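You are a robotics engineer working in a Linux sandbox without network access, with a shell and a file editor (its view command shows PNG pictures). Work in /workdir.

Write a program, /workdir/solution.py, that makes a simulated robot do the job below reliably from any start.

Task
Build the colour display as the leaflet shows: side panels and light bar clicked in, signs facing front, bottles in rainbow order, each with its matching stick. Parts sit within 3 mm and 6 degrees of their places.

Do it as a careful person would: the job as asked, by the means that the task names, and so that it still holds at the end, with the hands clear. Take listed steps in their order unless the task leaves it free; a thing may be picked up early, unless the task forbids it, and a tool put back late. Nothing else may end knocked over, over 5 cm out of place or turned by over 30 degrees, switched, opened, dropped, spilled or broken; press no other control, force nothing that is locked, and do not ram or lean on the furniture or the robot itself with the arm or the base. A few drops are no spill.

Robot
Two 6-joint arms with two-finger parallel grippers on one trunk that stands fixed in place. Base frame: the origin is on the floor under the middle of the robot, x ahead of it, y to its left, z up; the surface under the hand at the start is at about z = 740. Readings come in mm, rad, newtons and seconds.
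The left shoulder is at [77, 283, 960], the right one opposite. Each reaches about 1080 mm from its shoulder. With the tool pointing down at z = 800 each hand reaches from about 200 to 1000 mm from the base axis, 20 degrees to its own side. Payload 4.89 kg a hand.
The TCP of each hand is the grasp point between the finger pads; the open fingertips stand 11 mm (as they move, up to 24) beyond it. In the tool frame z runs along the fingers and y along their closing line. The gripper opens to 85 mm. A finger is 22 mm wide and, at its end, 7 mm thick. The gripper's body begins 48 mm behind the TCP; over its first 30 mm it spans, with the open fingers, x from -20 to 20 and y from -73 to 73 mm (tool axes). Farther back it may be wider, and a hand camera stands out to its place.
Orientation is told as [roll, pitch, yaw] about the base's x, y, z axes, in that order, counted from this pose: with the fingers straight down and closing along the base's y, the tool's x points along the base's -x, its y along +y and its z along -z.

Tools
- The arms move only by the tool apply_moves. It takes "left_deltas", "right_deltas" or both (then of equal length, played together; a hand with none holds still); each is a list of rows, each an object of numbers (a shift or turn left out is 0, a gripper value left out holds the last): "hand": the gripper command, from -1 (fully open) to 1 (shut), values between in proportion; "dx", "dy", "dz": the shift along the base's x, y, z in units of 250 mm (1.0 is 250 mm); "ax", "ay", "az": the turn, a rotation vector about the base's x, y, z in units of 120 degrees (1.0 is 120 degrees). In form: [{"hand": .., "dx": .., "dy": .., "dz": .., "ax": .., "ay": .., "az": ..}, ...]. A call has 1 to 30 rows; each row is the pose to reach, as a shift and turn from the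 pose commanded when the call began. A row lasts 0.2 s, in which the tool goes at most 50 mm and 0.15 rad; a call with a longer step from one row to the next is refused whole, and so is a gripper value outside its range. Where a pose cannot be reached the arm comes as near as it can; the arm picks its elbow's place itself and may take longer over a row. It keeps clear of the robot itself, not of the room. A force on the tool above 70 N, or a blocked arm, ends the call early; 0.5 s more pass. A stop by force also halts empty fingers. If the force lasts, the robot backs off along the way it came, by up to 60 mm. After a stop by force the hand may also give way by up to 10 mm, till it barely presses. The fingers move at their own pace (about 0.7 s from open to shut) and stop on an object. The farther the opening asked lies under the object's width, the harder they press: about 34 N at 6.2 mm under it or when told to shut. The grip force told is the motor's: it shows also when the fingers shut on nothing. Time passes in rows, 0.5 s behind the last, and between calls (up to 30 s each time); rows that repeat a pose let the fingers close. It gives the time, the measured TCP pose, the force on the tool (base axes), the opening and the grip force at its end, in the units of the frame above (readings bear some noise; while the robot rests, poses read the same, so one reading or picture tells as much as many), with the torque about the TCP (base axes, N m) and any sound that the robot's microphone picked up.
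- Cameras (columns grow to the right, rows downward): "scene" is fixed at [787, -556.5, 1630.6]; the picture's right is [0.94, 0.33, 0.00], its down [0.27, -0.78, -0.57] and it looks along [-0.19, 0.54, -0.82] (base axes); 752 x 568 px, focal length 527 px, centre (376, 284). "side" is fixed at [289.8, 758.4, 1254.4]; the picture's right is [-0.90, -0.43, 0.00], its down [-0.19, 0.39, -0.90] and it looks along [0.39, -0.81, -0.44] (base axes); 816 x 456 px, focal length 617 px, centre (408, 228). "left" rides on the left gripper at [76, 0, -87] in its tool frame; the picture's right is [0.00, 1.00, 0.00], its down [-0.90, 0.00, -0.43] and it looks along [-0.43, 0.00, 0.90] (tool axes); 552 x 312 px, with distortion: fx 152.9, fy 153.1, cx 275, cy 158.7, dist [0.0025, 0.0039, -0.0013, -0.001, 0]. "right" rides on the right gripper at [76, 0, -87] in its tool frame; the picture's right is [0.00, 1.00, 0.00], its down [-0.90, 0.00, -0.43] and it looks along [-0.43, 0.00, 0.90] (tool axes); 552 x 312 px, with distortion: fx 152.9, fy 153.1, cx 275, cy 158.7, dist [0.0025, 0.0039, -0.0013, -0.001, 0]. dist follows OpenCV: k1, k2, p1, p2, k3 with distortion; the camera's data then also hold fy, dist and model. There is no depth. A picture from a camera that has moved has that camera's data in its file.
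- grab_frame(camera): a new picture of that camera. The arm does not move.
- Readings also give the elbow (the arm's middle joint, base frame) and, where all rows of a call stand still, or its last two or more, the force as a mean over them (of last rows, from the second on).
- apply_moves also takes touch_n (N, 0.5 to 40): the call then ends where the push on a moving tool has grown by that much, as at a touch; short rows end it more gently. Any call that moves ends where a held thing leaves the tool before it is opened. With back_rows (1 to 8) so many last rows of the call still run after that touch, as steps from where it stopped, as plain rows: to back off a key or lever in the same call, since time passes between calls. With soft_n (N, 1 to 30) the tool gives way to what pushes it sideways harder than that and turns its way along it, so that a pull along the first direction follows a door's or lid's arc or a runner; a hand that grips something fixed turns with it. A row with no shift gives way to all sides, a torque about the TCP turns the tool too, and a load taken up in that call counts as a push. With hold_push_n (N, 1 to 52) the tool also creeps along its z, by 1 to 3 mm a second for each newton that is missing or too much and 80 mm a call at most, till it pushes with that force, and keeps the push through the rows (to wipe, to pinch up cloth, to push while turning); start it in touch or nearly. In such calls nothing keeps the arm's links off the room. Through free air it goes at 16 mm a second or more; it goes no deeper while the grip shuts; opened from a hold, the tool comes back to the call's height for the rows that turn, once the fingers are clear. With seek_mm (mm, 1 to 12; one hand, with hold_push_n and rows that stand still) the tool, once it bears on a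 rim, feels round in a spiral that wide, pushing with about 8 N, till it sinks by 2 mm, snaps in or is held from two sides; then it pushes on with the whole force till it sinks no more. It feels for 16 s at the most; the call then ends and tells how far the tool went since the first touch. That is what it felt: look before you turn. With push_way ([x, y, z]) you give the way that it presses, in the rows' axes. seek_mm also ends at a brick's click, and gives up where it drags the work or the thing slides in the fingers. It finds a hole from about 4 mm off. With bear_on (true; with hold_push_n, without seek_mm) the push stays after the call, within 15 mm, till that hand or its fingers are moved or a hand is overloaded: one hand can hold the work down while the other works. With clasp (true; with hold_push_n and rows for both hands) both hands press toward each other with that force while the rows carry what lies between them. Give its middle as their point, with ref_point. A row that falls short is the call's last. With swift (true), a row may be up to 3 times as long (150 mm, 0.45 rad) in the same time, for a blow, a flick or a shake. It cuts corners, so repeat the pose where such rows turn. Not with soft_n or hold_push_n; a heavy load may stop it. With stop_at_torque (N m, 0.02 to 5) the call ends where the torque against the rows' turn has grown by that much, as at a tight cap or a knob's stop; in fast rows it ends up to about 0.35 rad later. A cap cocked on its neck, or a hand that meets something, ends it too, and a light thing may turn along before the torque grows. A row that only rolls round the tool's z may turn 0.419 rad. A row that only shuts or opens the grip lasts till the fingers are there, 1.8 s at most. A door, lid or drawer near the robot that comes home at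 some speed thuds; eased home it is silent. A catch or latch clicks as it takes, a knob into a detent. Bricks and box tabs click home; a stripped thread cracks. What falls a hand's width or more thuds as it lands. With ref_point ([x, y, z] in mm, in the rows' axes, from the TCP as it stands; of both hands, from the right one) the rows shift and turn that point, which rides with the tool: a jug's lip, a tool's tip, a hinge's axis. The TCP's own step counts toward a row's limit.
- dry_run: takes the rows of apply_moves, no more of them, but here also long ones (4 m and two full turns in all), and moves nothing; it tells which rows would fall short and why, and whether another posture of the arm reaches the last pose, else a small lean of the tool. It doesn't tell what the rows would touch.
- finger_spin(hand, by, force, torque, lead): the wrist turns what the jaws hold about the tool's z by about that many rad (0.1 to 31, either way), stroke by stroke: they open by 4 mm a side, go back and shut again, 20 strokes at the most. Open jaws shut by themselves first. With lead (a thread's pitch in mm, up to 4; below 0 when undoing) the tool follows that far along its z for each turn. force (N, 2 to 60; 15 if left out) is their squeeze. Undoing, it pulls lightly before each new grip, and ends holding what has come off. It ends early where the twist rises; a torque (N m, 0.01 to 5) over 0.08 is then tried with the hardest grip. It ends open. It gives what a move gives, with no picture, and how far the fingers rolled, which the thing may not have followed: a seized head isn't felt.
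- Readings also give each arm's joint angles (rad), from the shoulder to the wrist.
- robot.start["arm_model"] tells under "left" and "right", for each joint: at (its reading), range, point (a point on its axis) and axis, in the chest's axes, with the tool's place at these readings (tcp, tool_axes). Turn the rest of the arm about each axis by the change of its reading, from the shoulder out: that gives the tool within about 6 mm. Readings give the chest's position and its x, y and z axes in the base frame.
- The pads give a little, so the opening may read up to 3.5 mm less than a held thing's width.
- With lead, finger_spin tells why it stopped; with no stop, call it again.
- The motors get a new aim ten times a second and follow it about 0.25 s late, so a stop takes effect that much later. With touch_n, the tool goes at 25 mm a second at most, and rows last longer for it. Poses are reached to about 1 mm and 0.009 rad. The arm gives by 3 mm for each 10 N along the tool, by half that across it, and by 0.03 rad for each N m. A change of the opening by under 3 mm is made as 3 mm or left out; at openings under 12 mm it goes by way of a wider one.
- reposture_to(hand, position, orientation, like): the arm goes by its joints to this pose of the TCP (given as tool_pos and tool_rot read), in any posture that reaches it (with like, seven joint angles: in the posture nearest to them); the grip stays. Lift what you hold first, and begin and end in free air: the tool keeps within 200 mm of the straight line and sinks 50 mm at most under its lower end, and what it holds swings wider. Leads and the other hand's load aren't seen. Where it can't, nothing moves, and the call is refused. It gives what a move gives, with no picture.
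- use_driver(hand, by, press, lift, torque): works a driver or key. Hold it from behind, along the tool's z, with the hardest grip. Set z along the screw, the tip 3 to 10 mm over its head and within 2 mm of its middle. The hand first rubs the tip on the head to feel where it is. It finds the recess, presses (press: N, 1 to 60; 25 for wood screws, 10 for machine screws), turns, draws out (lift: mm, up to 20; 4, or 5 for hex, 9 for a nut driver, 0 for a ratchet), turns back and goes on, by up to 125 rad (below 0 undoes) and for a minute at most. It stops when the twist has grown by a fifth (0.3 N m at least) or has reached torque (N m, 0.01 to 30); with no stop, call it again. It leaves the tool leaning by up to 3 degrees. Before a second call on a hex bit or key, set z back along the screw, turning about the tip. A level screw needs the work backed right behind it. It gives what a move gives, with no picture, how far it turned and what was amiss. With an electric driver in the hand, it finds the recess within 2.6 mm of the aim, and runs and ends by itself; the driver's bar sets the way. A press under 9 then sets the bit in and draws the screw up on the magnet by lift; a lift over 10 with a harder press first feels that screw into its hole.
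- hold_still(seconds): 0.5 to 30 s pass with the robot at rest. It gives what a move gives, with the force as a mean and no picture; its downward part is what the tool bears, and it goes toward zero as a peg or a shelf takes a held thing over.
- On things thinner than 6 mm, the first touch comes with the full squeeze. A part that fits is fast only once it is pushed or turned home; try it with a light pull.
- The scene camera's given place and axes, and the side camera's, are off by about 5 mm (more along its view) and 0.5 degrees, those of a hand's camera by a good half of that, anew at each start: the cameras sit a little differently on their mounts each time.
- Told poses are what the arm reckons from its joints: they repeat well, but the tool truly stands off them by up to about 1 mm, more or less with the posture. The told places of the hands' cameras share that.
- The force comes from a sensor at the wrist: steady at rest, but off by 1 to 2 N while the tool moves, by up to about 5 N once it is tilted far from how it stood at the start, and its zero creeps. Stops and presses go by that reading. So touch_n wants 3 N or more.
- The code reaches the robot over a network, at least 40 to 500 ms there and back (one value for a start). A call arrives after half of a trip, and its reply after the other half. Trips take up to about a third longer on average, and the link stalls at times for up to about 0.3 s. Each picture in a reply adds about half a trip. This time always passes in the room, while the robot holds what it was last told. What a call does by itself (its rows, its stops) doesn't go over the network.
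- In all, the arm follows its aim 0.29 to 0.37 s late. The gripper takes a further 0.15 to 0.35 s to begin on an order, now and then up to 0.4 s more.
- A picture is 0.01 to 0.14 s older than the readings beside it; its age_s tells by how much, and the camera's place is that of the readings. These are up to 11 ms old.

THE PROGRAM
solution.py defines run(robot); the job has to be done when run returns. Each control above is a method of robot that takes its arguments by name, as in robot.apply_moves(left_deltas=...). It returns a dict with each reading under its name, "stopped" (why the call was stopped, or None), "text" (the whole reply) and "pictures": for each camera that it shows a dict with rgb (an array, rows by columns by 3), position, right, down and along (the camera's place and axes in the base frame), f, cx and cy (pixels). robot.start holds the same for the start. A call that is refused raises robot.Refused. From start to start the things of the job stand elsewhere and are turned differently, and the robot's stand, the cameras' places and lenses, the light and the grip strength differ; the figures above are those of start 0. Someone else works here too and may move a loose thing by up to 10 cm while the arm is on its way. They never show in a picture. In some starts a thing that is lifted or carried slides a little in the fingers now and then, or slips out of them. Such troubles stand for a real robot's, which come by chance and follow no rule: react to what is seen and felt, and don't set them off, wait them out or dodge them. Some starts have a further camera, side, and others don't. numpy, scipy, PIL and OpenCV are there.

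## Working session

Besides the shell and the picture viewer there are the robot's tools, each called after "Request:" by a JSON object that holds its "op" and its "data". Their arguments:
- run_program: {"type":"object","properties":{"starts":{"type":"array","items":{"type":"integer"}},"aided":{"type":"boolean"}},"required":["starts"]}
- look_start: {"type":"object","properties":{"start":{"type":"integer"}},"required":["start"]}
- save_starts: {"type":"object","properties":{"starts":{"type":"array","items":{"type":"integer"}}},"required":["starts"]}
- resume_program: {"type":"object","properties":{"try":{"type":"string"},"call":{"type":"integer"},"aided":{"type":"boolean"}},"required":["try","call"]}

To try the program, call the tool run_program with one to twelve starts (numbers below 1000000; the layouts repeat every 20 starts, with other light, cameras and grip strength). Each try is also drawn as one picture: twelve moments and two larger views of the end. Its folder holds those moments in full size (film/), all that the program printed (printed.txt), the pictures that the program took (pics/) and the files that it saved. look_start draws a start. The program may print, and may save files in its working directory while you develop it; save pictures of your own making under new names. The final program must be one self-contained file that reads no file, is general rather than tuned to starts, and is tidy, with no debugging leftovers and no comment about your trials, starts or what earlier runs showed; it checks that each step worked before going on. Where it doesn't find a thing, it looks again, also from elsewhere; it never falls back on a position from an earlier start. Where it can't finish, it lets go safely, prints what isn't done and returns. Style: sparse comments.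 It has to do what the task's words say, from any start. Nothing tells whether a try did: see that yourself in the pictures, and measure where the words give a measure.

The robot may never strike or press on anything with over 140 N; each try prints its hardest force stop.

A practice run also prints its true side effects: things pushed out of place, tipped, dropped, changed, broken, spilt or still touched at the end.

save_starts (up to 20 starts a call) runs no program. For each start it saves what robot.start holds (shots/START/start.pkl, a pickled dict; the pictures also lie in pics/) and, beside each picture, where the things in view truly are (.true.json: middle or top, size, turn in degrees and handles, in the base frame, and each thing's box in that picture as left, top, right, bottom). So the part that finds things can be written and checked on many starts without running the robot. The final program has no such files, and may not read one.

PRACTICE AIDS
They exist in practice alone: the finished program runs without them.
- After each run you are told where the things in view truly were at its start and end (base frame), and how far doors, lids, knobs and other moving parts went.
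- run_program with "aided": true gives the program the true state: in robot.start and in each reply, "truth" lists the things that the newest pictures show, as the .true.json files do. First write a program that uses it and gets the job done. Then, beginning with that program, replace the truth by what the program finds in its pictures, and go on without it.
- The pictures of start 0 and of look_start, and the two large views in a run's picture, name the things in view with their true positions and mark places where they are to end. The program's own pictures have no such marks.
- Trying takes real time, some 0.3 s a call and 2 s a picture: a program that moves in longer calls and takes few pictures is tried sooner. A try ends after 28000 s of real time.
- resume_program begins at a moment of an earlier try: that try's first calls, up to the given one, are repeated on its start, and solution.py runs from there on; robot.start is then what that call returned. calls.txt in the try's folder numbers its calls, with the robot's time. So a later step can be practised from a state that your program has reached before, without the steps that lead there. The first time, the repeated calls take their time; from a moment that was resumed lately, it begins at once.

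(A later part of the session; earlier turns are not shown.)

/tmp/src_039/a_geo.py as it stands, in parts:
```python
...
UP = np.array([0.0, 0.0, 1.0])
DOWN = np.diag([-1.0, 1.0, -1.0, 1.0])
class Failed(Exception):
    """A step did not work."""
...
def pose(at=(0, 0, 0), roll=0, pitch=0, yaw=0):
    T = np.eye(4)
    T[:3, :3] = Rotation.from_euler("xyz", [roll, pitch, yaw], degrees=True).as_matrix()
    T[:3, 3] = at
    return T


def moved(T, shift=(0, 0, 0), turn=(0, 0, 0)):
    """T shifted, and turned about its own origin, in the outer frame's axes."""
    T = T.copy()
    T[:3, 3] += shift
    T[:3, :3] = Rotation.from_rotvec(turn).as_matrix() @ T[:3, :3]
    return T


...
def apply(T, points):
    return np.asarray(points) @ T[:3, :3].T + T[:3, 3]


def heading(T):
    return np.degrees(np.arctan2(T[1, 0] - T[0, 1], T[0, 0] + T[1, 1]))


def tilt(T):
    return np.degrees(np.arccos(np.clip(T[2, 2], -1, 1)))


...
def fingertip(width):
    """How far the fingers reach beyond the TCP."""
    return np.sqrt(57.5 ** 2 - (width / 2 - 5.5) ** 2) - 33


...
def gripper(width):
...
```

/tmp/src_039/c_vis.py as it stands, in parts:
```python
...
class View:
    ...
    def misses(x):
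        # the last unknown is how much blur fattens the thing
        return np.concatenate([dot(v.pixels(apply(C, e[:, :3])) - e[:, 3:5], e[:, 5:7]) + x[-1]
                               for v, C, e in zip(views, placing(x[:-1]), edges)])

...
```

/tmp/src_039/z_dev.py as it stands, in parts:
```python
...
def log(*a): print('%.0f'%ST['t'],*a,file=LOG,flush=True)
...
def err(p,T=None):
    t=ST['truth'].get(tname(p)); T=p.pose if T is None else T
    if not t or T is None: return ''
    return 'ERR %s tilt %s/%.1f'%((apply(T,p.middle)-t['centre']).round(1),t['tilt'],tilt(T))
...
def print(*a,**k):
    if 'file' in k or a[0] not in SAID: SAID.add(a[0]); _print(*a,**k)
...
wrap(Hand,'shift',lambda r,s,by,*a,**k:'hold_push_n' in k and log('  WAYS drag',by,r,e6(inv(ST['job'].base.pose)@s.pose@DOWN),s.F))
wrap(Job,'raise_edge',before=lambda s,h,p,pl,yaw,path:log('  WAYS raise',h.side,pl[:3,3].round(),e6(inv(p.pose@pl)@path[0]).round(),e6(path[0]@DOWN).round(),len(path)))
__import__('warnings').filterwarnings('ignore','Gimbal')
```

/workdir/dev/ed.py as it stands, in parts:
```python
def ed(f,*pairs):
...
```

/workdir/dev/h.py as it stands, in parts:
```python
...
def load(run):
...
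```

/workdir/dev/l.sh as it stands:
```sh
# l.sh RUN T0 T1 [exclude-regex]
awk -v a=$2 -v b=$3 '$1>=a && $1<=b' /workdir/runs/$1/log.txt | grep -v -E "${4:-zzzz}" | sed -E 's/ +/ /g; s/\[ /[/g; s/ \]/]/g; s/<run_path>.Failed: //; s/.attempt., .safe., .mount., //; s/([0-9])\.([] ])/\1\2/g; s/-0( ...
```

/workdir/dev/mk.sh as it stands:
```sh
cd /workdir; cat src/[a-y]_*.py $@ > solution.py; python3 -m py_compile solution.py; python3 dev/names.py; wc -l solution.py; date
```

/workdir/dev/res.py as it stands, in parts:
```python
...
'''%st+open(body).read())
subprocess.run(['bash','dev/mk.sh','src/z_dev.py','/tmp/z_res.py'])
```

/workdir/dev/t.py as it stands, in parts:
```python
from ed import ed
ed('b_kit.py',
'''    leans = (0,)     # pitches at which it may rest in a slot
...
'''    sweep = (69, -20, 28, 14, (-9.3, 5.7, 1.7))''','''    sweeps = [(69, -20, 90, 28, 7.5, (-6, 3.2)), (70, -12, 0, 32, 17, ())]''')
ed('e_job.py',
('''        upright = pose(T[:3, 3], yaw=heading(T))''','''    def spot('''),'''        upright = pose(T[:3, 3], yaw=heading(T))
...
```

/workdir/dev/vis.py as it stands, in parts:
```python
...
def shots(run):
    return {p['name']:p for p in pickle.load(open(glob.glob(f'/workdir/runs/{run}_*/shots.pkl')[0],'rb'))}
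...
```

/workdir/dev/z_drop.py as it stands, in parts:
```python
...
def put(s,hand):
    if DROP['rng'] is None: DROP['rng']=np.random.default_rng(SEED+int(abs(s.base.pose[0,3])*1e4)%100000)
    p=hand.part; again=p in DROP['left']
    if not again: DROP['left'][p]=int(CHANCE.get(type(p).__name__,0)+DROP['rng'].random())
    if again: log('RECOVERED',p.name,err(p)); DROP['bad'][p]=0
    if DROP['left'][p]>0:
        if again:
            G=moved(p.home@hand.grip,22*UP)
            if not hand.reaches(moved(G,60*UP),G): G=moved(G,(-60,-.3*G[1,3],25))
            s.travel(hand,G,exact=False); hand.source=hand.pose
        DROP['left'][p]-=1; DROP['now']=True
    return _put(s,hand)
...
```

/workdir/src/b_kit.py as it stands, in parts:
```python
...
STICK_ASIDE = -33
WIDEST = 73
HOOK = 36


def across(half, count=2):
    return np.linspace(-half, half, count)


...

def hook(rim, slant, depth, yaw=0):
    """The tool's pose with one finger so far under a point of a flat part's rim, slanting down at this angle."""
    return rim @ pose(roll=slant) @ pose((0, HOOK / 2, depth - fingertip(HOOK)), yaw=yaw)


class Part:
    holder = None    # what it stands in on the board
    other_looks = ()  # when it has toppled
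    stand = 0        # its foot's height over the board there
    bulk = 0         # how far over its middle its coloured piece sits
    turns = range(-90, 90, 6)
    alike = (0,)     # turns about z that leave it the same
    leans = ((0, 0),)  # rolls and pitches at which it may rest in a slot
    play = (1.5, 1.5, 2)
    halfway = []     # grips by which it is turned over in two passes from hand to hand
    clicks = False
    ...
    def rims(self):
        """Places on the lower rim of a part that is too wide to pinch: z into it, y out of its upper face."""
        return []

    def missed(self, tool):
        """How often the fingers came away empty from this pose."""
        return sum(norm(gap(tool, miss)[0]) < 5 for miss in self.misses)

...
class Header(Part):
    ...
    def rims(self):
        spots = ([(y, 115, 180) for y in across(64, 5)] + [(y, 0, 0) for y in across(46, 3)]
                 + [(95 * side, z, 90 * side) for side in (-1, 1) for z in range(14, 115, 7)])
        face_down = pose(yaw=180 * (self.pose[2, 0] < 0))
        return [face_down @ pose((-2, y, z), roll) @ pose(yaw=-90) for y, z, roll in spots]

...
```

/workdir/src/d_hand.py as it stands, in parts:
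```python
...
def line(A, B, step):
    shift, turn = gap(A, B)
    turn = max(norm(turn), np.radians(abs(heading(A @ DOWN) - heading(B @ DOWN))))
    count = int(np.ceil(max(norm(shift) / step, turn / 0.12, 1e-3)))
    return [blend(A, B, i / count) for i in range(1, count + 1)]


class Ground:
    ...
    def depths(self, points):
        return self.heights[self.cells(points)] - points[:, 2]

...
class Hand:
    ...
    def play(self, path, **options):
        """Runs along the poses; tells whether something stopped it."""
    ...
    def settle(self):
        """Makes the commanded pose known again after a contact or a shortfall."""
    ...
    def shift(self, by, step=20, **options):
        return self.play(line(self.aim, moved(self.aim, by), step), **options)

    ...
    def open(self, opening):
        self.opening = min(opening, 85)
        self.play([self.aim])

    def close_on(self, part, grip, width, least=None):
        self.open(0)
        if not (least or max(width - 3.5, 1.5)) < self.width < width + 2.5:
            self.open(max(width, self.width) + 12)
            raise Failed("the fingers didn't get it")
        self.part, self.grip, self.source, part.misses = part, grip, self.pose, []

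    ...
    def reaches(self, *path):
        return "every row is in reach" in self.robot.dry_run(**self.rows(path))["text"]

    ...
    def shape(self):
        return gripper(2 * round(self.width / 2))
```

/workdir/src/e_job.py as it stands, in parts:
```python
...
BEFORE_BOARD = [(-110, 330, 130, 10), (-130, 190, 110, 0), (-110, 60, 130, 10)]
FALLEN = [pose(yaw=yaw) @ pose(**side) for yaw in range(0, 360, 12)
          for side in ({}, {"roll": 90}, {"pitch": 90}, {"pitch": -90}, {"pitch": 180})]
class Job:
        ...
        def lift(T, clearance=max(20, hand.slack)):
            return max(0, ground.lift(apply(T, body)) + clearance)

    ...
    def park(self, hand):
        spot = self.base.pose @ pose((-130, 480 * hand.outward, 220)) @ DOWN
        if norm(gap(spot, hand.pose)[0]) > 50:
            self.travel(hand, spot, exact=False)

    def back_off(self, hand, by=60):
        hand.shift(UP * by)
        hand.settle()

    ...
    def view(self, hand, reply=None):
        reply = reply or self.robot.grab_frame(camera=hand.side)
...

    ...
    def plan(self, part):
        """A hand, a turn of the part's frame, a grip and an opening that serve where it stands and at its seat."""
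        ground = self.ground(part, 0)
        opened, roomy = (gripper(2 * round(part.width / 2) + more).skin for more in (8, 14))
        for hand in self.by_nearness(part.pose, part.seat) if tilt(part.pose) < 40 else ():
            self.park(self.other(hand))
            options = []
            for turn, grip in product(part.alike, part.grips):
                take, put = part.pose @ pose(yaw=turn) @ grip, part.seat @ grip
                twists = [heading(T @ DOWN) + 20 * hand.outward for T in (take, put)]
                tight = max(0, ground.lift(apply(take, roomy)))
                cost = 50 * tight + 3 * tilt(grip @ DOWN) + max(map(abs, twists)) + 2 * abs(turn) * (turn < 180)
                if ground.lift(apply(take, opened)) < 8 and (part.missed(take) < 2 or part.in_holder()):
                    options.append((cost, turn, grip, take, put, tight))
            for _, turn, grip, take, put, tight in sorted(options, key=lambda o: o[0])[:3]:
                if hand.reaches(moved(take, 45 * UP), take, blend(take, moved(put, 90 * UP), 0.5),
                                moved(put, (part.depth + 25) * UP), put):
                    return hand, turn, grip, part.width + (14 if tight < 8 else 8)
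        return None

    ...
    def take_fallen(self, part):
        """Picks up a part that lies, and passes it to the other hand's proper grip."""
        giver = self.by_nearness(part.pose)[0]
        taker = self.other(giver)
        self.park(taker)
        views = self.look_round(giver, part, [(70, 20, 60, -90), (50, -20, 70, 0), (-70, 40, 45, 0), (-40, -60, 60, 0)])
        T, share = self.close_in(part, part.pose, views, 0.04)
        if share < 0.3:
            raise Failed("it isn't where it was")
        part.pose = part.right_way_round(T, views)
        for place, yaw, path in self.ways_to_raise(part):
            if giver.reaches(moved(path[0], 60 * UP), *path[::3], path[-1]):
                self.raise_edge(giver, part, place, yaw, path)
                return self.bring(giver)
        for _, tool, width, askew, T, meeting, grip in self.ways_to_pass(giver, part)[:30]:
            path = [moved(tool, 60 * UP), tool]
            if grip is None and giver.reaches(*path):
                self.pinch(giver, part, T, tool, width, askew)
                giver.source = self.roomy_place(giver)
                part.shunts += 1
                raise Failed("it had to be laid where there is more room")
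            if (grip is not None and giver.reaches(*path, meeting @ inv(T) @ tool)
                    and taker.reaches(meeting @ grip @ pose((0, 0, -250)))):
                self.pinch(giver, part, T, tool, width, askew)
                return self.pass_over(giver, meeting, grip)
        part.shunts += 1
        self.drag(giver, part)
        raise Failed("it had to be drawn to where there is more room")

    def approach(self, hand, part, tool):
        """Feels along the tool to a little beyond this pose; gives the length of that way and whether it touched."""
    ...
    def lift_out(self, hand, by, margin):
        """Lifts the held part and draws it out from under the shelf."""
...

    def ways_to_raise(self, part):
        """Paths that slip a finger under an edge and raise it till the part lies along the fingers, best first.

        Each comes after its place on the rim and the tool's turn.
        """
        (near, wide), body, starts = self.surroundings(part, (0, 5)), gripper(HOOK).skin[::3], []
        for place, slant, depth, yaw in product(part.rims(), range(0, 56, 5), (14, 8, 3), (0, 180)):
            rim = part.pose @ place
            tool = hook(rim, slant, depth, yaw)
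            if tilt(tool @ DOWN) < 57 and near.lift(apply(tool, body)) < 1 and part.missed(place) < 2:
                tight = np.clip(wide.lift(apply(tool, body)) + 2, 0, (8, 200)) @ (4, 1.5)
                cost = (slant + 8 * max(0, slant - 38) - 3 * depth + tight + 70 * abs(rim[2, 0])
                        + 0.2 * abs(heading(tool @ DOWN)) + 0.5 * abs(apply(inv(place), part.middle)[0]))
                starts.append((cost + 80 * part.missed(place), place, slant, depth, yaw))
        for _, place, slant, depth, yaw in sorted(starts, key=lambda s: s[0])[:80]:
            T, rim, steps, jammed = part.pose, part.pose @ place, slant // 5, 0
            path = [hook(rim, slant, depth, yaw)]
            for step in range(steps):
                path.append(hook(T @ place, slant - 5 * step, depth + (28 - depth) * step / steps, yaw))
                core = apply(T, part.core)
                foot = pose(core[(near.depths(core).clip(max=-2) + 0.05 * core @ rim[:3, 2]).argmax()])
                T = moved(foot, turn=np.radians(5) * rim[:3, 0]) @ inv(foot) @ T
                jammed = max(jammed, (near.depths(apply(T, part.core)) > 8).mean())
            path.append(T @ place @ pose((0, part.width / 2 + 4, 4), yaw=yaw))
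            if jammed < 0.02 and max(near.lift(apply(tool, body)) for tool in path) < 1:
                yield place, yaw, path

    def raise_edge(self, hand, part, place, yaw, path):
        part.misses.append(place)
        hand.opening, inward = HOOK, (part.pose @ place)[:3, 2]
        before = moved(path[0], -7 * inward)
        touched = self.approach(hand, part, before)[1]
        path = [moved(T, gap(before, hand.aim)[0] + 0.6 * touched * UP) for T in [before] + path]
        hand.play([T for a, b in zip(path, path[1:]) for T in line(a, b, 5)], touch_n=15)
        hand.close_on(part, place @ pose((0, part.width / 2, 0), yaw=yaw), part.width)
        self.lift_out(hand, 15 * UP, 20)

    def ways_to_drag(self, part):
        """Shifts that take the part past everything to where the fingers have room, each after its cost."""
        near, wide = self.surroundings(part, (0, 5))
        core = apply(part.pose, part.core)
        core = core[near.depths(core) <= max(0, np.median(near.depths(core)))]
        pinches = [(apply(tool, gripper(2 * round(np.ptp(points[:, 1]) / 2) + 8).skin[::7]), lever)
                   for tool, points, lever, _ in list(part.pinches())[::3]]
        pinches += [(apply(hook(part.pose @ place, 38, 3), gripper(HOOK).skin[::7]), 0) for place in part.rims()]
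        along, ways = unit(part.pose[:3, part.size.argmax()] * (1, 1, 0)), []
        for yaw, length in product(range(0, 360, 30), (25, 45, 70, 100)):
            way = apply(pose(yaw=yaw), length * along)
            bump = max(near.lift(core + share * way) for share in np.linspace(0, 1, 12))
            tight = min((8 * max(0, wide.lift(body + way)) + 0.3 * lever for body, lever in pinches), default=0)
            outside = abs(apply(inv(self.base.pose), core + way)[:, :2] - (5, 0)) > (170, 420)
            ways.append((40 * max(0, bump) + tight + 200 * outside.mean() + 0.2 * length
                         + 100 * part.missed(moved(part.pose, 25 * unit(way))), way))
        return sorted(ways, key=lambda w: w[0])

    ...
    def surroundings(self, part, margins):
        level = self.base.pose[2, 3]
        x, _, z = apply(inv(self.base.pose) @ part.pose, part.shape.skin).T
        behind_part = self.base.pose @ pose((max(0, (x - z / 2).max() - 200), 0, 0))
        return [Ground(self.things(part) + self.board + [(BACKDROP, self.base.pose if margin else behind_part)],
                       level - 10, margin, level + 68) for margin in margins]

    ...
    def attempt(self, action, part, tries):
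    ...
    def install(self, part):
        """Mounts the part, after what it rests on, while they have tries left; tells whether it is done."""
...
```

```bash
cd /workdir; python3 - <<'E'
import sys; sys.path.insert(0,'dev')
from ed import ed
ed('b_kit.py','HOOK = 36\n','',
('def hook(rim','\n\nclass Part'),
'''def hook(rim, slant, depth, opening, yaw=0):
    """The tool's pose with one finger so far under a point of a flat part's rim, slanting down at this angle."""
    return rim @ pose(roll=slant) @ pose((0, opening / 2, depth - fingertip(opening)), yaw=yaw)
''',
'range(14, 115, 7)','range(12, 115, 5)')
ed('e_job.py',
('    def ways_to_raise','    def ways_to_drag'),
'''    def ways_to_raise(self, part):
        """Paths that pinch an edge at a slant and raise it till the part lies along the fingers, best first.

        Each comes after its place on the rim, the opening and the grip in which it ends.
        """
        (near, close, wide), starts = self.surroundings(part, (0, 2.5, 5)), []
        for place, (slant, depth, opening), yaw in product(part.rims(), HOOKS, (0, 180)):
            rim, body = part.pose @ place, gripper(opening).skin[::3]
            tool = hook(rim, slant, depth, opening, yaw)
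            if tilt(tool @ DOWN) < 57 and close.lift(apply(tool, body)) < 1 and part.missed(place) < 2:
                tight = np.clip(wide.lift(apply(tool, body)) + 2, 0, (8, 200)) @ (4, 1.5)
                cost = (slant + 8 * max(0, slant - 38) - 3 * depth + tight + 70 * abs(rim[2, 0])
                        + 0.2 * abs(heading(tool @ DOWN)) + 0.5 * abs(apply(inv(place), part.middle)[0]))
                starts.append((cost + 80 * part.missed(place), place, slant, depth, opening, yaw))
        for _, place, slant, depth, opening, yaw in sorted(starts, key=lambda s: s[0])[:80]:
            T, rim, jammed = part.pose, part.pose @ place, 0
            path = [hook(rim, slant, depth, opening, yaw)]
            for slant in range(slant - 5, -1, -5):
                core = apply(T, part.core)
                foot = pose(core[(near.depths(core).clip(max=-2) + 0.05 * core @ rim[:3, 2]).argmax()])
                T = moved(foot, turn=np.radians(5) * rim[:3, 0]) @ inv(foot) @ T
                jammed = max(jammed, (near.depths(apply(T, part.core)) > 8).mean())
                path.append(hook(T @ place, slant, depth + 4, part.width, yaw))
            if jammed < 0.02 and max(near.lift(apply(tool, gripper(8).skin[::3])) for tool in path) < 1:
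                yield place, opening, inv(T) @ path[-1], path

    def raise_edge(self, hand, part, place, opening, grip, path):
        part.misses.append(place)
        hand.opening, inward = opening, 7 * (part.pose @ place)[:3, 2]
        touched = self.approach(hand, part, moved(path[0], -inward))[1]
        hand.shift(inward + 0.6 * touched * UP, 3, touch_n=15)
        hand.open(0)
        hand.play([T for a, b in zip([hand.aim] + path[1:], path[1:]) for T in line(a, b, 5)], touch_n=15)
        hand.close_on(part, grip, part.width)
        self.lift_out(hand, 15 * UP, 20)

''',
'''        for place, yaw, path in self.ways_to_raise(part):
            if giver.reaches(moved(path[0], 60 * UP), *path[::3], path[-1]):
                self.raise_edge(giver, part, place, yaw, path)
''','''        for *way, path in self.ways_to_raise(part):
            if giver.reaches(moved(path[0], 60 * UP), *path[::3], path[-1]):
                self.raise_edge(giver, part, *way, path)
''',
'near, wide = self.surroundings(part, (0, 5))','near, wide = self.surroundings(part, (0, 2.5))',
'''        pinches += [(apply(hook(part.pose @ place, 38, 3), gripper(HOOK).skin[::7]), 0) for place in part.rims()]
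''','''        pinches += [(apply(hook(part.pose @ place, *HOOKS[0], yaw), gripper(16).skin[::7]), 0)
                    for place in part.rims() for yaw in (0, 180)]
''',
'''            outside = abs(apply(inv(self.base.pose), core + way)[:, :2] - (5, 0)) > (170, 420)
            ways.append((40 * max(0, bump) + tight + 200 * outside.mean() + 0.2 * length''',
'''            outside = abs(apply(inv(self.base.pose), core.mean(0) + way)[:2] - (0, 0)) > (155, 400)
            ways.append((40 * max(0, bump) + tight + 100 * outside.any() + 0.2 * length'''.replace(' - (0, 0)',''),
'max(0, (x - z / 2).max() - 200), 0, 0))','8 + max(0, (x - z / 2).max() - 200), 0, 0))',
'self.base.pose if margin else behind_part','behind_part if margin < 5 else self.base.pose',
'''FALLEN = [''','''# slant, depth, opening
HOOKS = [(35, 3, 16), (35, 8, 20), (35, 14, 24), (35, 22, 30), (25, 14, 20), (25, 22, 24), (45, 8, 22), (45, 14, 28)]
FALLEN = [''')
ed('z_dev.py',"lambda s,h,p,pl,yaw,path:log('  WAYS raise',h.side,","lambda s,h,p,pl,op,g,path:log('  WAYS raise',h.side,op,")
E
cat > /tmp/b.py <<'E'
def body(s,P):
    p=P['header sign']; s.done.discard(p); p.found=False
    for q in s.parts: q.tries=3
    s.install(p); log('RESULT',p in s.done)
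E
python3 dev/res.py 040_start204 397 /tmp/b.py
```

```text
1839 solution.py
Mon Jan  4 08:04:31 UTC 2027
shot 46 t 403.7 call ['191', '404.0', 's', 'grab_frame']
```

Request:
{"op": "resume_program", "data": {"try": "039_start204", "call": 150, "aided": true}}

```text
start 204: the program ran to its end; ended at 584 s after 78 calls; force stops 0; side effects: none; picture: runs/047_start204/film.png
truly, at the start (base frame, mm): upper display shelf middle [679.0, -100.0, 756.0], turned -90.0 degrees; header sign middle [695.0, -378.0, 809.0], turned -90.0 degrees; red tester bottle middle [557.0, 110.0, 784.0], turned -115.0 degrees; orange tester bottle middle [492.0, 190.0, 784.0], turned -78.0 degrees; yellow tester bottle middle [557.0, 165.0, 784.0], turned -91.0 degrees; red tester stick middle [480.0, -433.0, 788.0], turned -90.0 degrees; orange tester stick middle [530.0, -364.0, 788.0], turned -90.0 degrees; yellow tester stick middle [480.0, -295.0, 788.0], turned -90.0 degrees; green tester bottle middle [492.0, 245.0, 784.0], turned -104.0 degrees; blue tester bottle middle [557.0, 220.0, 784.0], turned -67.0 degrees; purple tester bottle middle [492.0, 85.0, 784.0], turned -80.0 degrees; pink tester bottle middle [492.0, 135.0, 784.0], turned -93.0 degrees; green tester stick middle [480.0, -387.0, 788.0], turned -90.0 degrees; blue tester stick middle [530.0, -318.0, 788.0], turned -90.0 degrees; purple tester stick middle [530.0, -410.0, 788.0], turned -90.0 degrees; pink tester stick middle [480.0, -341.0, 788.0], turned -90.0 degrees
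truly, at the end (base frame, mm): upper display shelf middle [587.0, -99.0, 830.0], turned -90.0 degrees; header sign middle [606.0, -100.0, 885.0], turned -90.0 degrees; red tester bottle middle [557.0, 110.0, 784.0], turned -115.0 degrees; orange tester bottle middle [492.0, 190.0, 784.0], turned -78.0 degrees; yellow tester bottle middle [557.0, 165.0, 784.0], turned -91.0 degrees; red tester stick middle [481.0, -433.0, 788.0], turned -90.0 degrees; orange tester stick middle [531.0, -364.0, 788.0], turned -90.0 degrees; yellow tester stick middle [480.0, -295.0, 788.0], turned -90.0 degrees; green tester bottle middle [492.0, 245.0, 784.0], turned -104.0 degrees; blue tester bottle middle [557.0, 220.0, 784.0], turned -67.0 degrees; purple tester bottle middle [492.0, 85.0, 784.0], turned -80.0 degrees; pink tester bottle middle [492.0, 135.0, 784.0], turned -93.0 degrees; green tester stick middle [481.0, -387.0, 788.0], turned -90.0 degrees; blue tester stick middle [530.0, -318.0, 788.0], turned -90.0 degrees; purple tester stick middle [531.0, -410.0, 788.0], turned -90.0 degrees; pink tester stick middle [481.0, -341.0, 788.0], turned -90.0 degrees
header sign: it had to be drawn to where there is more room
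Not done: red bottle, orange bottle, yellow bottle, red stick, orange stick, yellow stick, green bottle, blue bottle, purple bottle, pink bottle, green stick, blue stick, purple stick, pink stick, front sign
```

```bash
cd /workdir; bash dev/l.sh 047_start204 0 900 'fit |search|NOREACH' | head -60
```

```text
338 MOVED header sign [93 -68 -134] -93.0 90
339 MOUNT header sign [59.7 0.7 77.8 -0.2 -6.2 -0.1]
339 SEEK header sign
359 SPOT header sign True [203.9 -69.6 1.6 -106.4 -89.9 103.5] ERR [0.3 0.5 -0.6] tilt 90/90.0
406 WAYS right [204 -69.5 1 -56.1 -89.8 53.3] 0
421 STOP right [-2.1 -0.1 4.8] [0.07 -0.38 4.55]
424 MOVED header sign [2 24 0] -93.0 90
424 WAYS drag [1.26 24.97 0] False [164.3 -45.4 27.6 -0.1 0 0.1] [-0.2 -2.2 5.7]
425 TROUBLE it had to be drawn to where there is more room ['take', 'take_fallen']
428 MOUNT header sign [204 -69.5 1 -56.1 -89.8 53.3]
428 SEEK header sign
444 SPOT header sign True [206 -45.9 1.2 -8.4 -89.6 5.5] ERR [0.6 0 -0.6] tilt 90/89.6
492 WAYS raise right 16 [-2 -95 12] [0 19 -13 35 0 0] [735 -253 768 55 0 -3] 8
505 STOP right [1.3 2.8 1.6] [0.59 -1.75 1.92]
508 MOVED header sign [-1 3 2] -93.0 90
514 MOVED header sign [2 16 50] -93.0 90
516 GRIP right header sign 4.2 [205.4 -45.6 1.5 -61.5 -89.7 58.6] [0 -112.4 12 90 90 0] ERR [-1 -19.7 -52.6] tilt 90/89.9
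540 GRIP left header sign 4.2 [-110 99.4 87.1 -45.2 -0.1 -11.3] [0 0 100 0 0 90] ERR [3.2 -2.3 2.4] tilt 46/45.2
540 LETGO header sign [-169.3 99.3 8.9 -45.4 -0.1 -11.4] [1.3 2 -0.1] ERR [3.2 -2.3 2.4] tilt 46/45.2
567 HELD header sign [0.1 -1.7 99.4 0.2 4.6 90] ERR [0.3 0.1 -0.9] tilt 5/4.6
567 CHECK shelf True [-0.4 0.6 -0.3 0 -0.3 0] ERR [0.7 -0.5 0.4] tilt 0/0.3
567 INSPECT header sign [0.1 -1.7 99.4 0.2 4.6 90] ERR [0.3 0.1 -0.9] tilt 5/4.6
579 DAB header sign [0 0] [0.3 -0.9 -0.6 -0.2 0.1 0.1] [-1 -0.2 0.7] ERR [-0.1 -0.2 -0.6] tilt 0/0.3
579 LETGO header sign [0.3 -0.9 -0.6 -0.2 0.1 0.1] [-1 -0.2 0.7] ERR [-0.1 -0.2 -0.6] tilt 0/0.3
583 CHECK header sign True [0.1 -0.1 0 0.1 0.4 0.1] ERR [-0.1 0.3 0] tilt 0/0.1
583 RESULT True
583 END {}
583 CPU 77.683995463
```

```bash
cd /workdir; cat > dev/b_shelf.py <<'E'
def body(s,P):
    p=P['shelf']; home=p.pose.copy(); got=[]
    def put(hand):
        log('RECOVERED',err(p)); got.append(1); hand.source=home@hand.grip; raise Failed('laid back')
    s.put=put
    for way in WAYS:
        hand=s.hands[1]; s.park(s.hands[0]); hand.opening=0
        tool=home@pose((10,45,14),yaw=90)@DOWN@pose((0,0,-fingertip(0)))
        p.pose=home; s.approach(hand,p,tool); hand.shift((*way,0),3,hold_push_n=4,push_way=[0,0,-1]); hand.settle(); s.back_off(hand); s.view(hand)
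        log('PUSHED',way,ST['truth']['upper display shelf']['centre'],ST['truth']['upper display shelf']['yaw'])
        p.found=True; p.misses=[]; p.shunts=0; got.clear()
        for _ in range(6):
            s.attempt(s.mount,p,1)
            if got: break
        else: log('RESULT False'); return
E
(echo "WAYS=[(-18,54),(-24,5),(-32,-30)]"; cat dev/b_shelf.py) > /tmp/b.py; python3 dev/res.py 040_start205 $(grep -m1 "MOUNT shelf" runs/040_start205/log.txt | cut -d' ' -f1) /tmp/b.py
```

```text
1851 solution.py
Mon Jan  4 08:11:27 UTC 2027
shot 33 t 236.4 call ['115', '236.5', 's', 'grab_frame']
```

Request:
{"op": "resume_program", "data": {"try": "040_start205", "call": 115, "aided": true}}

```text
start 205: the program ran to its end; ended at 1319 s after 369 calls; force stops 0; side effects: none; picture: runs/048_start205/film.png
truly, at the start (base frame, mm): upper display shelf middle [729.0, -50.0, 756.0], turned -90.0 degrees; header sign middle [745.0, -328.0, 809.0], turned -90.0 degrees; red tester bottle middle [607.0, 160.0, 784.0], turned -115.0 degrees; orange tester bottle middle [542.0, 240.0, 784.0], turned -78.0 degrees; yellow tester bottle middle [607.0, 215.0, 784.0], turned -91.0 degrees; red tester stick middle [530.0, -383.0, 788.0], turned -90.0 degrees; orange tester stick middle [580.0, -314.0, 788.0], turned -90.0 degrees; yellow tester stick middle [530.0, -245.0, 788.0], turned -90.0 degrees; green tester bottle middle [542.0, 295.0, 784.0], turned -104.0 degrees; blue tester bottle middle [607.0, 270.0, 784.0], turned -67.0 degrees; purple tester bottle middle [542.0, 135.0, 784.0], turned -80.0 degrees; pink tester bottle middle [542.0, 185.0, 784.0], turned -93.0 degrees; green tester stick middle [530.0, -337.0, 788.0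], turned -90.0 degrees; blue tester stick middle [580.0, -268.0, 788.0], turned -90.0 degrees; purple tester stick middle [580.0, -360.0, 788.0], turned -90.0 degrees; pink tester stick middle [530.0, -291.0, 788.0], turned -90.0 degrees
truly, at the end (base frame, mm): upper display shelf middle [561.0, -104.0, 785.0], turned -99.0 degrees; header sign middle [593.0, -217.0, 809.0], turned -89.0 degrees; red tester bottle middle [450.0, 268.0, 784.0], turned -114.0 degrees; orange tester bottle middle [383.0, 347.0, 784.0], turned -76.0 degrees; yellow tester bottle middle [448.0, 323.0, 784.0], turned -89.0 degrees; red tester stick middle [386.0, -276.0, 788.0], turned -89.0 degrees; orange tester stick middle [434.0, -206.0, 788.0], turned -89.0 degrees; yellow tester stick middle [382.0, -138.0, 789.0], turned -89.0 degrees; green tester bottle middle [381.0, 402.0, 784.0], turned -102.0 degrees; blue tester bottle middle [447.0, 378.0, 784.0], turned -65.0 degrees; purple tester bottle middle [385.0, 242.0, 784.0], turned -79.0 degrees; pink tester bottle middle [384.0, 292.0, 784.0], turned -92.0 degrees; green tester stick middle [385.0, -230.0, 788.0], turned -89.0 degrees; blue tester stick middle [432.0, -160.0, 789.0], turned -89.0 degrees; purple tester stick middle [436.0, -252.0, 788.0], turned -89.0 degrees; pink tester stick middle [383.0, -184.0, 788.0], turned -89.0 degrees
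shelf: it isn't where it was
shelf: the fingers met something
shelf: laid back
shelf: it is out of reach
shelf: it isn't to be seen
Not done: shelf, header sign, red bottle, orange bottle, yellow bottle, red stick, orange stick, yellow stick, green bottle, blue bottle, purple bottle, pink bottle, green stick, blue stick, purple stick, pink stick, front sign
```

```bash
cd /workdir; bash dev/l.sh 048_start205 0 1900 'fit |search|NOREACH|SEEK|MOUNT' | head -70
```

```text
236 SAYS left taken
236 SAYS right taken
246 STOP right [0.5 0.4 1.2] [-0.09 0.26 3.61]
251 MOVED upper display shelf [-16 52 0] -90.0 0
251 WAYS drag (-18, 54, 0) False [125 98.4 37.4 -0.1 0 90] [0.6 -2 4.1]
254 PUSHED (-18, 54) [713.0, 3.0, 756.0] -90.0
264 TROUBLE it isn't where it was ['take']
284 SPOT shelf True [115.6 52.7 -0.2 0 0 0.2] ERR [-0.5 -0.2 -0.2] tilt 0/0.0
330 STOP left [-0.3 -0.3 1.7] [0.17 -0.27 5.96]
330 TROUBLE the fingers met something ['take']
349 SPOT shelf True [115.5 52.5 -0.3 0 -0.1 0.2] ERR [-0.3 -0.4 -0.4] tilt 0/0.1
391 STOP left [0.1 -0.5 1.6] [0.47 0.16 5.75]
391 TROUBLE the fingers met something ['take']
410 SPOT shelf True [115.7 52.6 -0.3 0 -0.1 0.2] ERR [-0.4 -0.4 -0.5] tilt 0/0.1
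459 WAYS left [115.7 52.5 -0.3 0 -0.1 0.3] 1628 168 w56 a0.0 [712 118 769 0 45 90] [476 52 913 0 22 101] [497 -52 869 0 -22 101]
479 STOP left [-1.7 -0.9 3.7] [-0.15 2.18 3.65]
482 GRIP left shelf 55.9 [115.7 52.5 -0.3 0 -0.1 0.3] [0.2 116.9 21.9 0 44.8 89.8] ERR [-0.4 -0.4 -0.5] tilt 0/0.1
502 GRIP right shelf 55.9 [-101.7 6 101.7 22.3 0.2 11] [0 0 20.7 0 0 90] ERR [-0.2 0.2 -0.1] tilt 23/22.3
502 LETGO shelf [-141.7 6 27.7 22.3 0.2 11] [-0.7 -0.3 -1.1] ERR [-0.2 0.2 -0.1] tilt 23/22.3
530 HELD shelf [0.2 0.4 21 -0.1 -0.2 89.7] ERR [0.4 -0.1 -0.3] tilt 0/0.2
530 INSPECT shelf [0.2 0.4 21 -0.1 -0.2 89.7] ERR [0.4 -0.1 -0.3] tilt 0/0.2
530 RECOVERED ERR [0.4 -0.1 -0.3] tilt 0/0.2
530 TROUBLE laid back ['put']
537 LETGO shelf [92 -0.1 -74.2 -0.1 -0.1 -0.1] [0 0.1 -1.5] ERR [0 0.2 -0.2] tilt 0/0.1
548 STOP right [0.2 0 1.4] [-0.19 -0.24 3.71]
551 MOVED upper display shelf [-17 4 0] -87.0 0
551 WAYS drag (-24, 5, 0) False [118.8 49.6 37.8 -0.2 0 90] [1.9 -0.5 3.6]
554 PUSHED (-24, 5) [712.0, -46.0, 756.0] -86.0
564 TROUBLE it isn't where it was ['take']
584 SPOT shelf True [114.6 3.8 -0.1 0 0 3.5] ERR [-0.5 0.2 -0.2] tilt 0/0.0
625 STOP right [0.4 0.2 0.3] [-0.3 0.36 6.67]
625 TROUBLE the fingers met something ['take']
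644 SPOT shelf True [114.4 3.9 -0.3 0 -0.1 3.5] ERR [-0.7 0.4 0] tilt 0/0.1
686 GRIP right shelf 55.9 [114.6 4 -0.3 0 0 3.6] [0 0 20.7 0 0 -90] ERR [0.7 0.4 -0.3] tilt 0/0.0
688 RECOVERED ERR [-0.3 -0.1 -1.5] tilt 0/0.1
688 TROUBLE laid back ['put']
693 LETGO shelf [91.6 -0.4 -74.9 0 0 -0.2] [0 0.2 -1.8] ERR [-0.3 0 -0.9] tilt 0/0.0
710 STOP right [-0.3 -0.3 1.8] [-0.09 -0.34 3.81]
713 MOVED upper display shelf [-31 -29 0] -90.0 0
713 WAYS drag (-32, -30, 0) False [110.6 15.5 37.7 -0.1 0 89.8] [1.6 1.6 3.7]
717 PUSHED (-32, -30) [698.0, -79.0, 756.0] -90.0
726 TROUBLE it isn't where it was ['take']
747 SPOT shelf True [101 -29.2 -0.1 0 0 0] ERR [-0.2 0.6 0] tilt 0/0.0
795 WAYS right [101 -29.2 0 0 -0.1 0] 110 303 w56 a0.0 [698 -211 767 0 0 -90] [531 -22 834 45 0 -11] [443 22 844 -45 0 -11]
815 STOP right [-0.6 0.1 1] [0.62 -0.07 3.87]
818 GRIP right shelf 55.9 [101 -29.2 0 0 -0.1 0] [0.5 -132.6 19.9 0.1 0.2 -89.9] ERR [-0.2 0.5 0.1] tilt 0/0.1
830 MOVED header sign [-63 144 0] -82.0 7
830 MOVED red tester bottle [-138 119 0] -107.0 0
830 MOVED orange tester bottle [-148 109 0] -70.0 0
830 MOVED yellow tester bottle [-145 119 0] -83.0 0
830 MOVED red tester stick [-61 114 0] -82.0 1
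830 MOVED orange tester stick [-71 120 0] -82.0 1
830 MOVED yellow tester stick [-80 113 0] -82.0 1
830 MOVED green tester bottle [-156 109 0] -96.0 0
830 MOVED blue tester bottle [-153 118 0] -59.0 0
830 MOVED purple tester bottle [-133 110 0] -72.0 0
830 MOVED pink tester bottle [-141 110 0] -85.0 0
830 MOVED green tester stick [-67 114 0] -82.0 1
830 MOVED blue tester stick [-78 120 0] -82.0 1
830 MOVED purple tester stick [-65 121 0] -82.0 1
830 MOVED pink tester stick [-74 113 0] -82.0 1
830 OFF right [530.5 -23.1 835.5 45.1 0.1 -11.1] [1.34 -3.34 6.62] [0.06 0.02 -0.03] [2.9 -11 13.6]
832 OFF right [530.5 -23.1 835.5 45.1 0.1 -11.1] [2.14 -4.34 7.32] [0.06 0.02 -0.03] [2.8 -12.1 14.2]
833 TROUBLE it is out of reach ['take', 'take_fallen', 'pass_over', 'travel', 'follow']
840 MOVED header sign [64 10 -1] -77.0 16
840 MOVED red tester bottle [19 -11 0] -102.0 0
840 MOVED orange tester bottle [13 -17 0] -65.0 0
840 MOVED yellow tester bottle [14 -12 0] -78.0 0
840 MOVED red tester stick [65 -9 0] -77.0 1
840 MOVED orange tester stick [58 -6 0] -77.0 1
```

View /workdir/runs/048_start205/film.png

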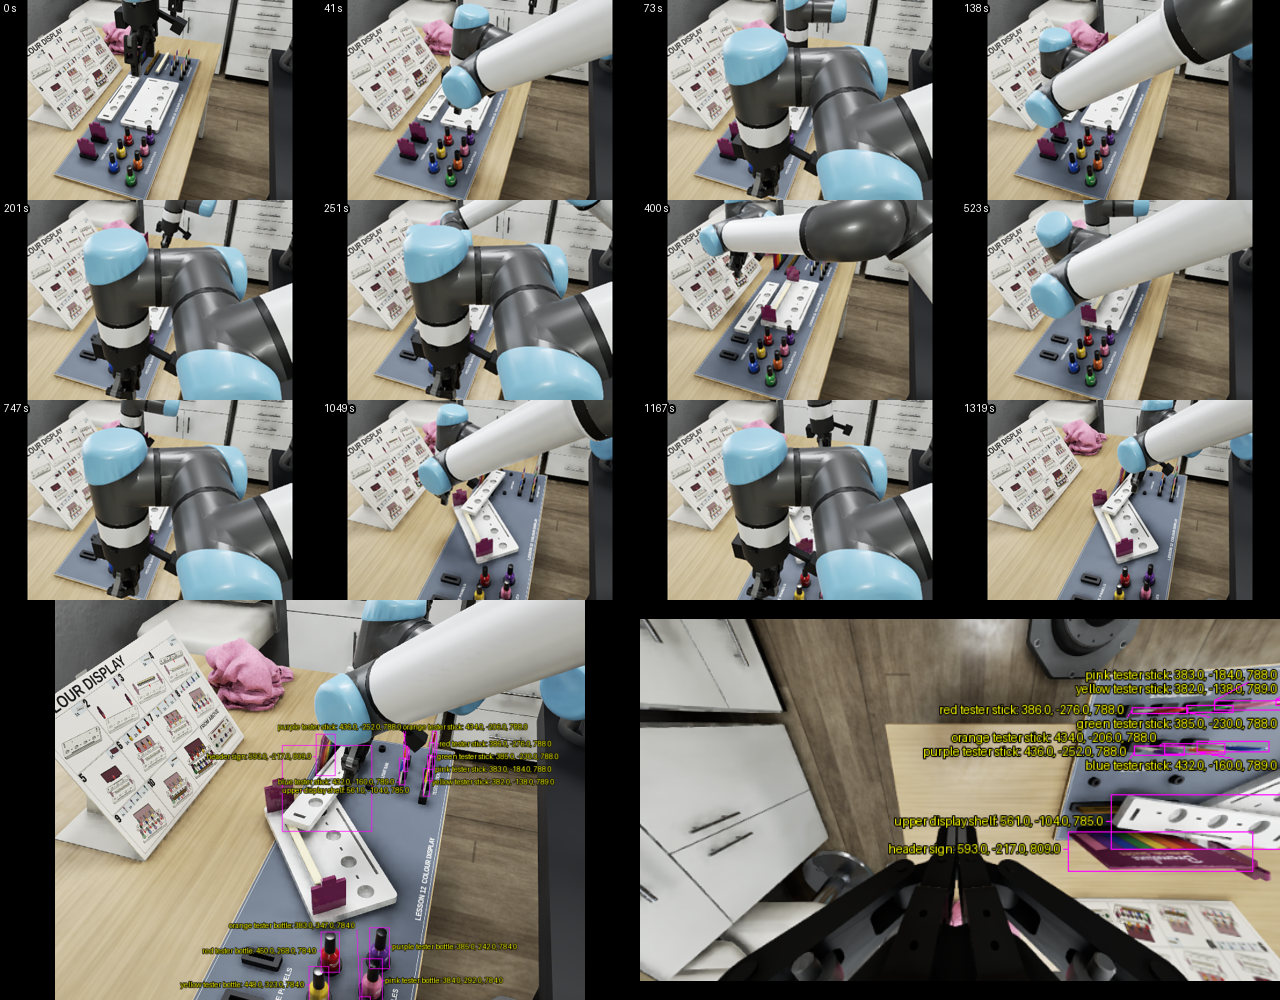

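```bash
cd /workdir; bash dev/l.sh 048_start205 815 870 'fit |search|NOREACH|tester' | head -20; python3 - <<'E'
import pickle
S=pickle.load(open('runs/048_start205/shots.pkl','rb'))
for p in S:
    if 760<p['t']<870: print(p['t'],[(t['centre'],t['yaw'],t['tilt']) for t in p['truth'] if 'shelf' in t['name']])
E
```

```text
815 STOP right [-0.6 0.1 1] [0.62 -0.07 3.87]
818 GRIP right shelf 55.9 [101 -29.2 0 0 -0.1 0] [0.5 -132.6 19.9 0.1 0.2 -89.9] ERR [-0.2 0.5 0.1] tilt 0/0.1
830 MOVED header sign [-63 144 0] -82.0 7
830 OFF right [530.5 -23.1 835.5 45.1 0.1 -11.1] [1.34 -3.34 6.62] [0.06 0.02 -0.03] [2.9 -11 13.6]
832 OFF right [530.5 -23.1 835.5 45.1 0.1 -11.1] [2.14 -4.34 7.32] [0.06 0.02 -0.03] [2.8 -12.1 14.2]
833 TROUBLE it is out of reach ['take', 'take_fallen', 'pass_over', 'travel', 'follow']
840 MOVED header sign [64 10 -1] -77.0 16
840 OFF right [698.5 -211.2 798.9 0.2 0.3 -89.9] [-0.3 -1 2.9] [0.01 -0.01 0] [-5.3 -1.5 5.4]
842 OFF right [698.5 -211.2 798.9 0.2 0.3 -89.9] [0 -1.3 1.9] [0.01 -0.01 0] [-4.1 -1.6 3.1]
844 LETGO shelf [59.9 -31 -43.9 0.9 -0.9 0.3] [-2.3 -0.8 -1.5] ERR [5.6 -5.4 -26.8] tilt 11/1.3
846 MOVED upper display shelf [-8 1 -28] -82.0 1
846 MOVED header sign [3 1 -1] -77.0 21
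847 MOVED header sign [-4 -1 2] -77.0 16
848 MOUNT shelf [99.9 -31 30.1 0.9 -0.9 0.3]
848 SEEK shelf
861 MOVED header sign [-8 -2 -2] -77.0 7
866 MOVED upper display shelf [-29 -8 0] -88.0 1
866 MOVED header sign [-39 -12 0] -79.0 8
866 OFF right [696.7 -170.4 879.1 0 -10 0] [1.9 0.79 1.34] [0 -0.01 0] [5.8 1.4 0.3]
867 SPOT shelf False [99.9 -31 30.1 0.9 -0.9 0.3] ERR [43.6 1.6 1.2] tilt 1/1.3
785.2 [([698.0, -79.0, 756.0], -90.0, 0)]
790.0 [([698.0, -79.0, 756.0], -90.0, 0)]
792.8 [([698.0, -79.0, 756.0], -90.0, 0)]
795.4 [([698.0, -79.0, 756.0], -90.0, 0)]
853.5 [([683.0, -74.0, 785.0], -82.0, 1)]
856.3 [([683.0, -74.0, 785.0], -82.0, 1)]
861.1 [([682.0, -74.0, 785.0], -83.0, 1)]
867.1 [([653.0, -82.0, 785.0], -88.0, 1)]
```

```bash
cd /workdir; grep -h -E "GRIP (left|right) (shelf|light|front)" runs/03[5-8]*/log.txt | sed -E 's/ +/ /g' | awk -F'[][]' '{print $1,$4}' | grep -v -E " -?0\.[0-9]? -?0\.[0-9]? " | head -20; grep -n "def pinches" -A18 src/b_kit.py
```

```text
1630 GRIP right front sign 3.8   -0. -47.9 33.4 -0.4 -44.9 90.3
457 GRIP left shelf 56.1   -0.3 -21.1 11. 0. -14. -89.7
476 GRIP right shelf 14.1  -26. 38. 7. 90. 0. -90.
325 GRIP right shelf 55.9   -2.3 -2.6 -14.3 -179.8 0. 90.2
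343 GRIP left shelf 14.0  26. 38. 7. 90. 0. 90.
443 GRIP right shelf 14.0  -26.3 40.5 7.1 89.8 -0. -90.2
366 GRIP right shelf 56.0   -0.6 -3.1 -6. -179.8 -0.1 -90.2
384 GRIP left shelf 14.0  -26. 38. 7. 90. 0. -90.
146:    def pinches(self):
147-        """Tool poses that close across the part: pose, the points between the fingers, lever arm, askewness."""
148-        skin, long = apply(self.pose, self.shape.skin), self.size.argmax()
149-        for (y, askew), pitch in product(self.closing_lines(), range(-45, 46, 15)):
150-            x, frame = unit(np.cross(UP, y)), pose(apply(self.pose, self.middle))
151-            frame[:3, :3] = np.c_[x, y, np.cross(x, y)] @ pose(pitch=pitch)[:3, :3]
152-            for along in across(self.size[long] / 2, int(self.size[long] / 6)) if tilt(frame @ DOWN) < 50 else ():
153-                at = moved(frame, along * self.pose[:3, long])
154-                points = apply(inv(at), skin)
155-                points = points[abs(points[:, 0]) < 11]
156-                tips = min(points[:, 2].max() + 2, points[:, 2].min() + 22)
157-                points = points[points[:, 2] < tips]
158-                low, high = points[:, 1].min(), points[:, 1].max()
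159-                if high - low < WIDEST:
160-                    tcp = (0, (low + high) / 2, tips - fingertip(high - low))
161-                    yield at @ pose(tcp), points - tcp, abs(along) * norm(self.pose[:2, long]), askew
162-
163-    def rims(self):
164-        """Places on the lower rim of a part that is too wide to pinch: z into it, y out of its upper face."""
```

```bash
cd /workdir; python3 - <<'E'
import sys; sys.path.insert(0,'dev')
from ed import ed
ed('b_kit.py','''        skin, long = apply(self.pose, self.shape.skin), self.size.argmax()
''','''        skin, long, half = apply(self.pose, self.shape.skin), self.size.argmax(), min(self.size.max() / 2, LEVER)
''','across(self.size[long] / 2, int(self.size[long] / 6))','across(half, int(half / 3))',
'WIDEST = 73\n','WIDEST = 73\nLEVER = 75  # a part pinched farther from its middle droops\n')
ed('e_job.py','(14 if tight < 8 else 8)','(8 if tight else 14)')
E
(echo "WAYS=[(-32,-30),(-20,54),(-28,5)]"; cat dev/b_shelf.py) > /tmp/b.py; python3 dev/res.py 040_start205 $(grep -m1 "MOUNT shelf" runs/040_start205/log.txt | cut -d' ' -f1) /tmp/b.py
```

```text
1852 solution.py
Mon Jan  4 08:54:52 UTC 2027
shot 33 t 236.4 call ['115', '236.5', 's', 'grab_frame']
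```

Request:
{"op": "resume_program", "data": {"try": "040_start205", "call": 115, "aided": true}}

```text
start 205: the program ran to its end; ended at 890 s after 242 calls; force stops 0; side effects: none; picture: runs/049_start205/film.png
truly, at the start (base frame, mm): upper display shelf middle [729.0, -50.0, 756.0], turned -90.0 degrees; header sign middle [745.0, -328.0, 809.0], turned -90.0 degrees; red tester bottle middle [607.0, 160.0, 784.0], turned -115.0 degrees; orange tester bottle middle [542.0, 240.0, 784.0], turned -78.0 degrees; yellow tester bottle middle [607.0, 215.0, 784.0], turned -91.0 degrees; red tester stick middle [530.0, -383.0, 788.0], turned -90.0 degrees; orange tester stick middle [580.0, -314.0, 788.0], turned -90.0 degrees; yellow tester stick middle [530.0, -245.0, 788.0], turned -90.0 degrees; green tester bottle middle [542.0, 295.0, 784.0], turned -104.0 degrees; blue tester bottle middle [607.0, 270.0, 784.0], turned -67.0 degrees; purple tester bottle middle [542.0, 135.0, 784.0], turned -80.0 degrees; pink tester bottle middle [542.0, 185.0, 784.0], turned -93.0 degrees; green tester stick middle [530.0, -337.0, 788.0], turned -90.0 degrees; blue tester stick middle [580.0, -268.0, 788.0], turned -90.0 degrees; purple tester stick middle [580.0, -360.0, 788.0], turned -90.0 degrees; pink tester stick middle [530.0, -291.0, 788.0], turned -90.0 degrees
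truly, at the end (base frame, mm): upper display shelf middle [729.0, -50.0, 756.0], turned -90.0 degrees; header sign middle [745.0, -328.0, 809.0], turned -90.0 degrees; red tester bottle middle [607.0, 160.0, 784.0], turned -115.0 degrees; orange tester bottle middle [542.0, 240.0, 784.0], turned -78.0 degrees; yellow tester bottle middle [607.0, 215.0, 784.0], turned -91.0 degrees; red tester stick middle [531.0, -383.0, 788.0], turned -90.0 degrees; orange tester stick middle [581.0, -314.0, 788.0], turned -90.0 degrees; yellow tester stick middle [531.0, -245.0, 788.0], turned -90.0 degrees; green tester bottle middle [542.0, 295.0, 784.0], turned -104.0 degrees; blue tester bottle middle [607.0, 270.0, 784.0], turned -67.0 degrees; purple tester bottle middle [542.0, 135.0, 784.0], turned -80.0 degrees; pink tester bottle middle [542.0, 185.0, 784.0], turned -93.0 degrees; green tester stick middle [531.0, -337.0, 788.0], turned -90.0 degrees; blue tester stick middle [581.0, -268.0, 788.0], turned -90.0 degrees; purple tester stick middle [581.0, -360.0, 788.0], turned -90.0 degrees; pink tester stick middle [531.0, -291.0, 788.0], turned -90.0 degrees
shelf: it isn't where it was
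shelf: it had to be drawn to where there is more room
shelf: laid back
shelf: it is out of reach
Not done: shelf, header sign, red bottle, orange bottle, yellow bottle, red stick, orange stick, yellow stick, green bottle, blue bottle, purple bottle, pink bottle, green stick, blue stick, purple stick, pink stick, front sign
```

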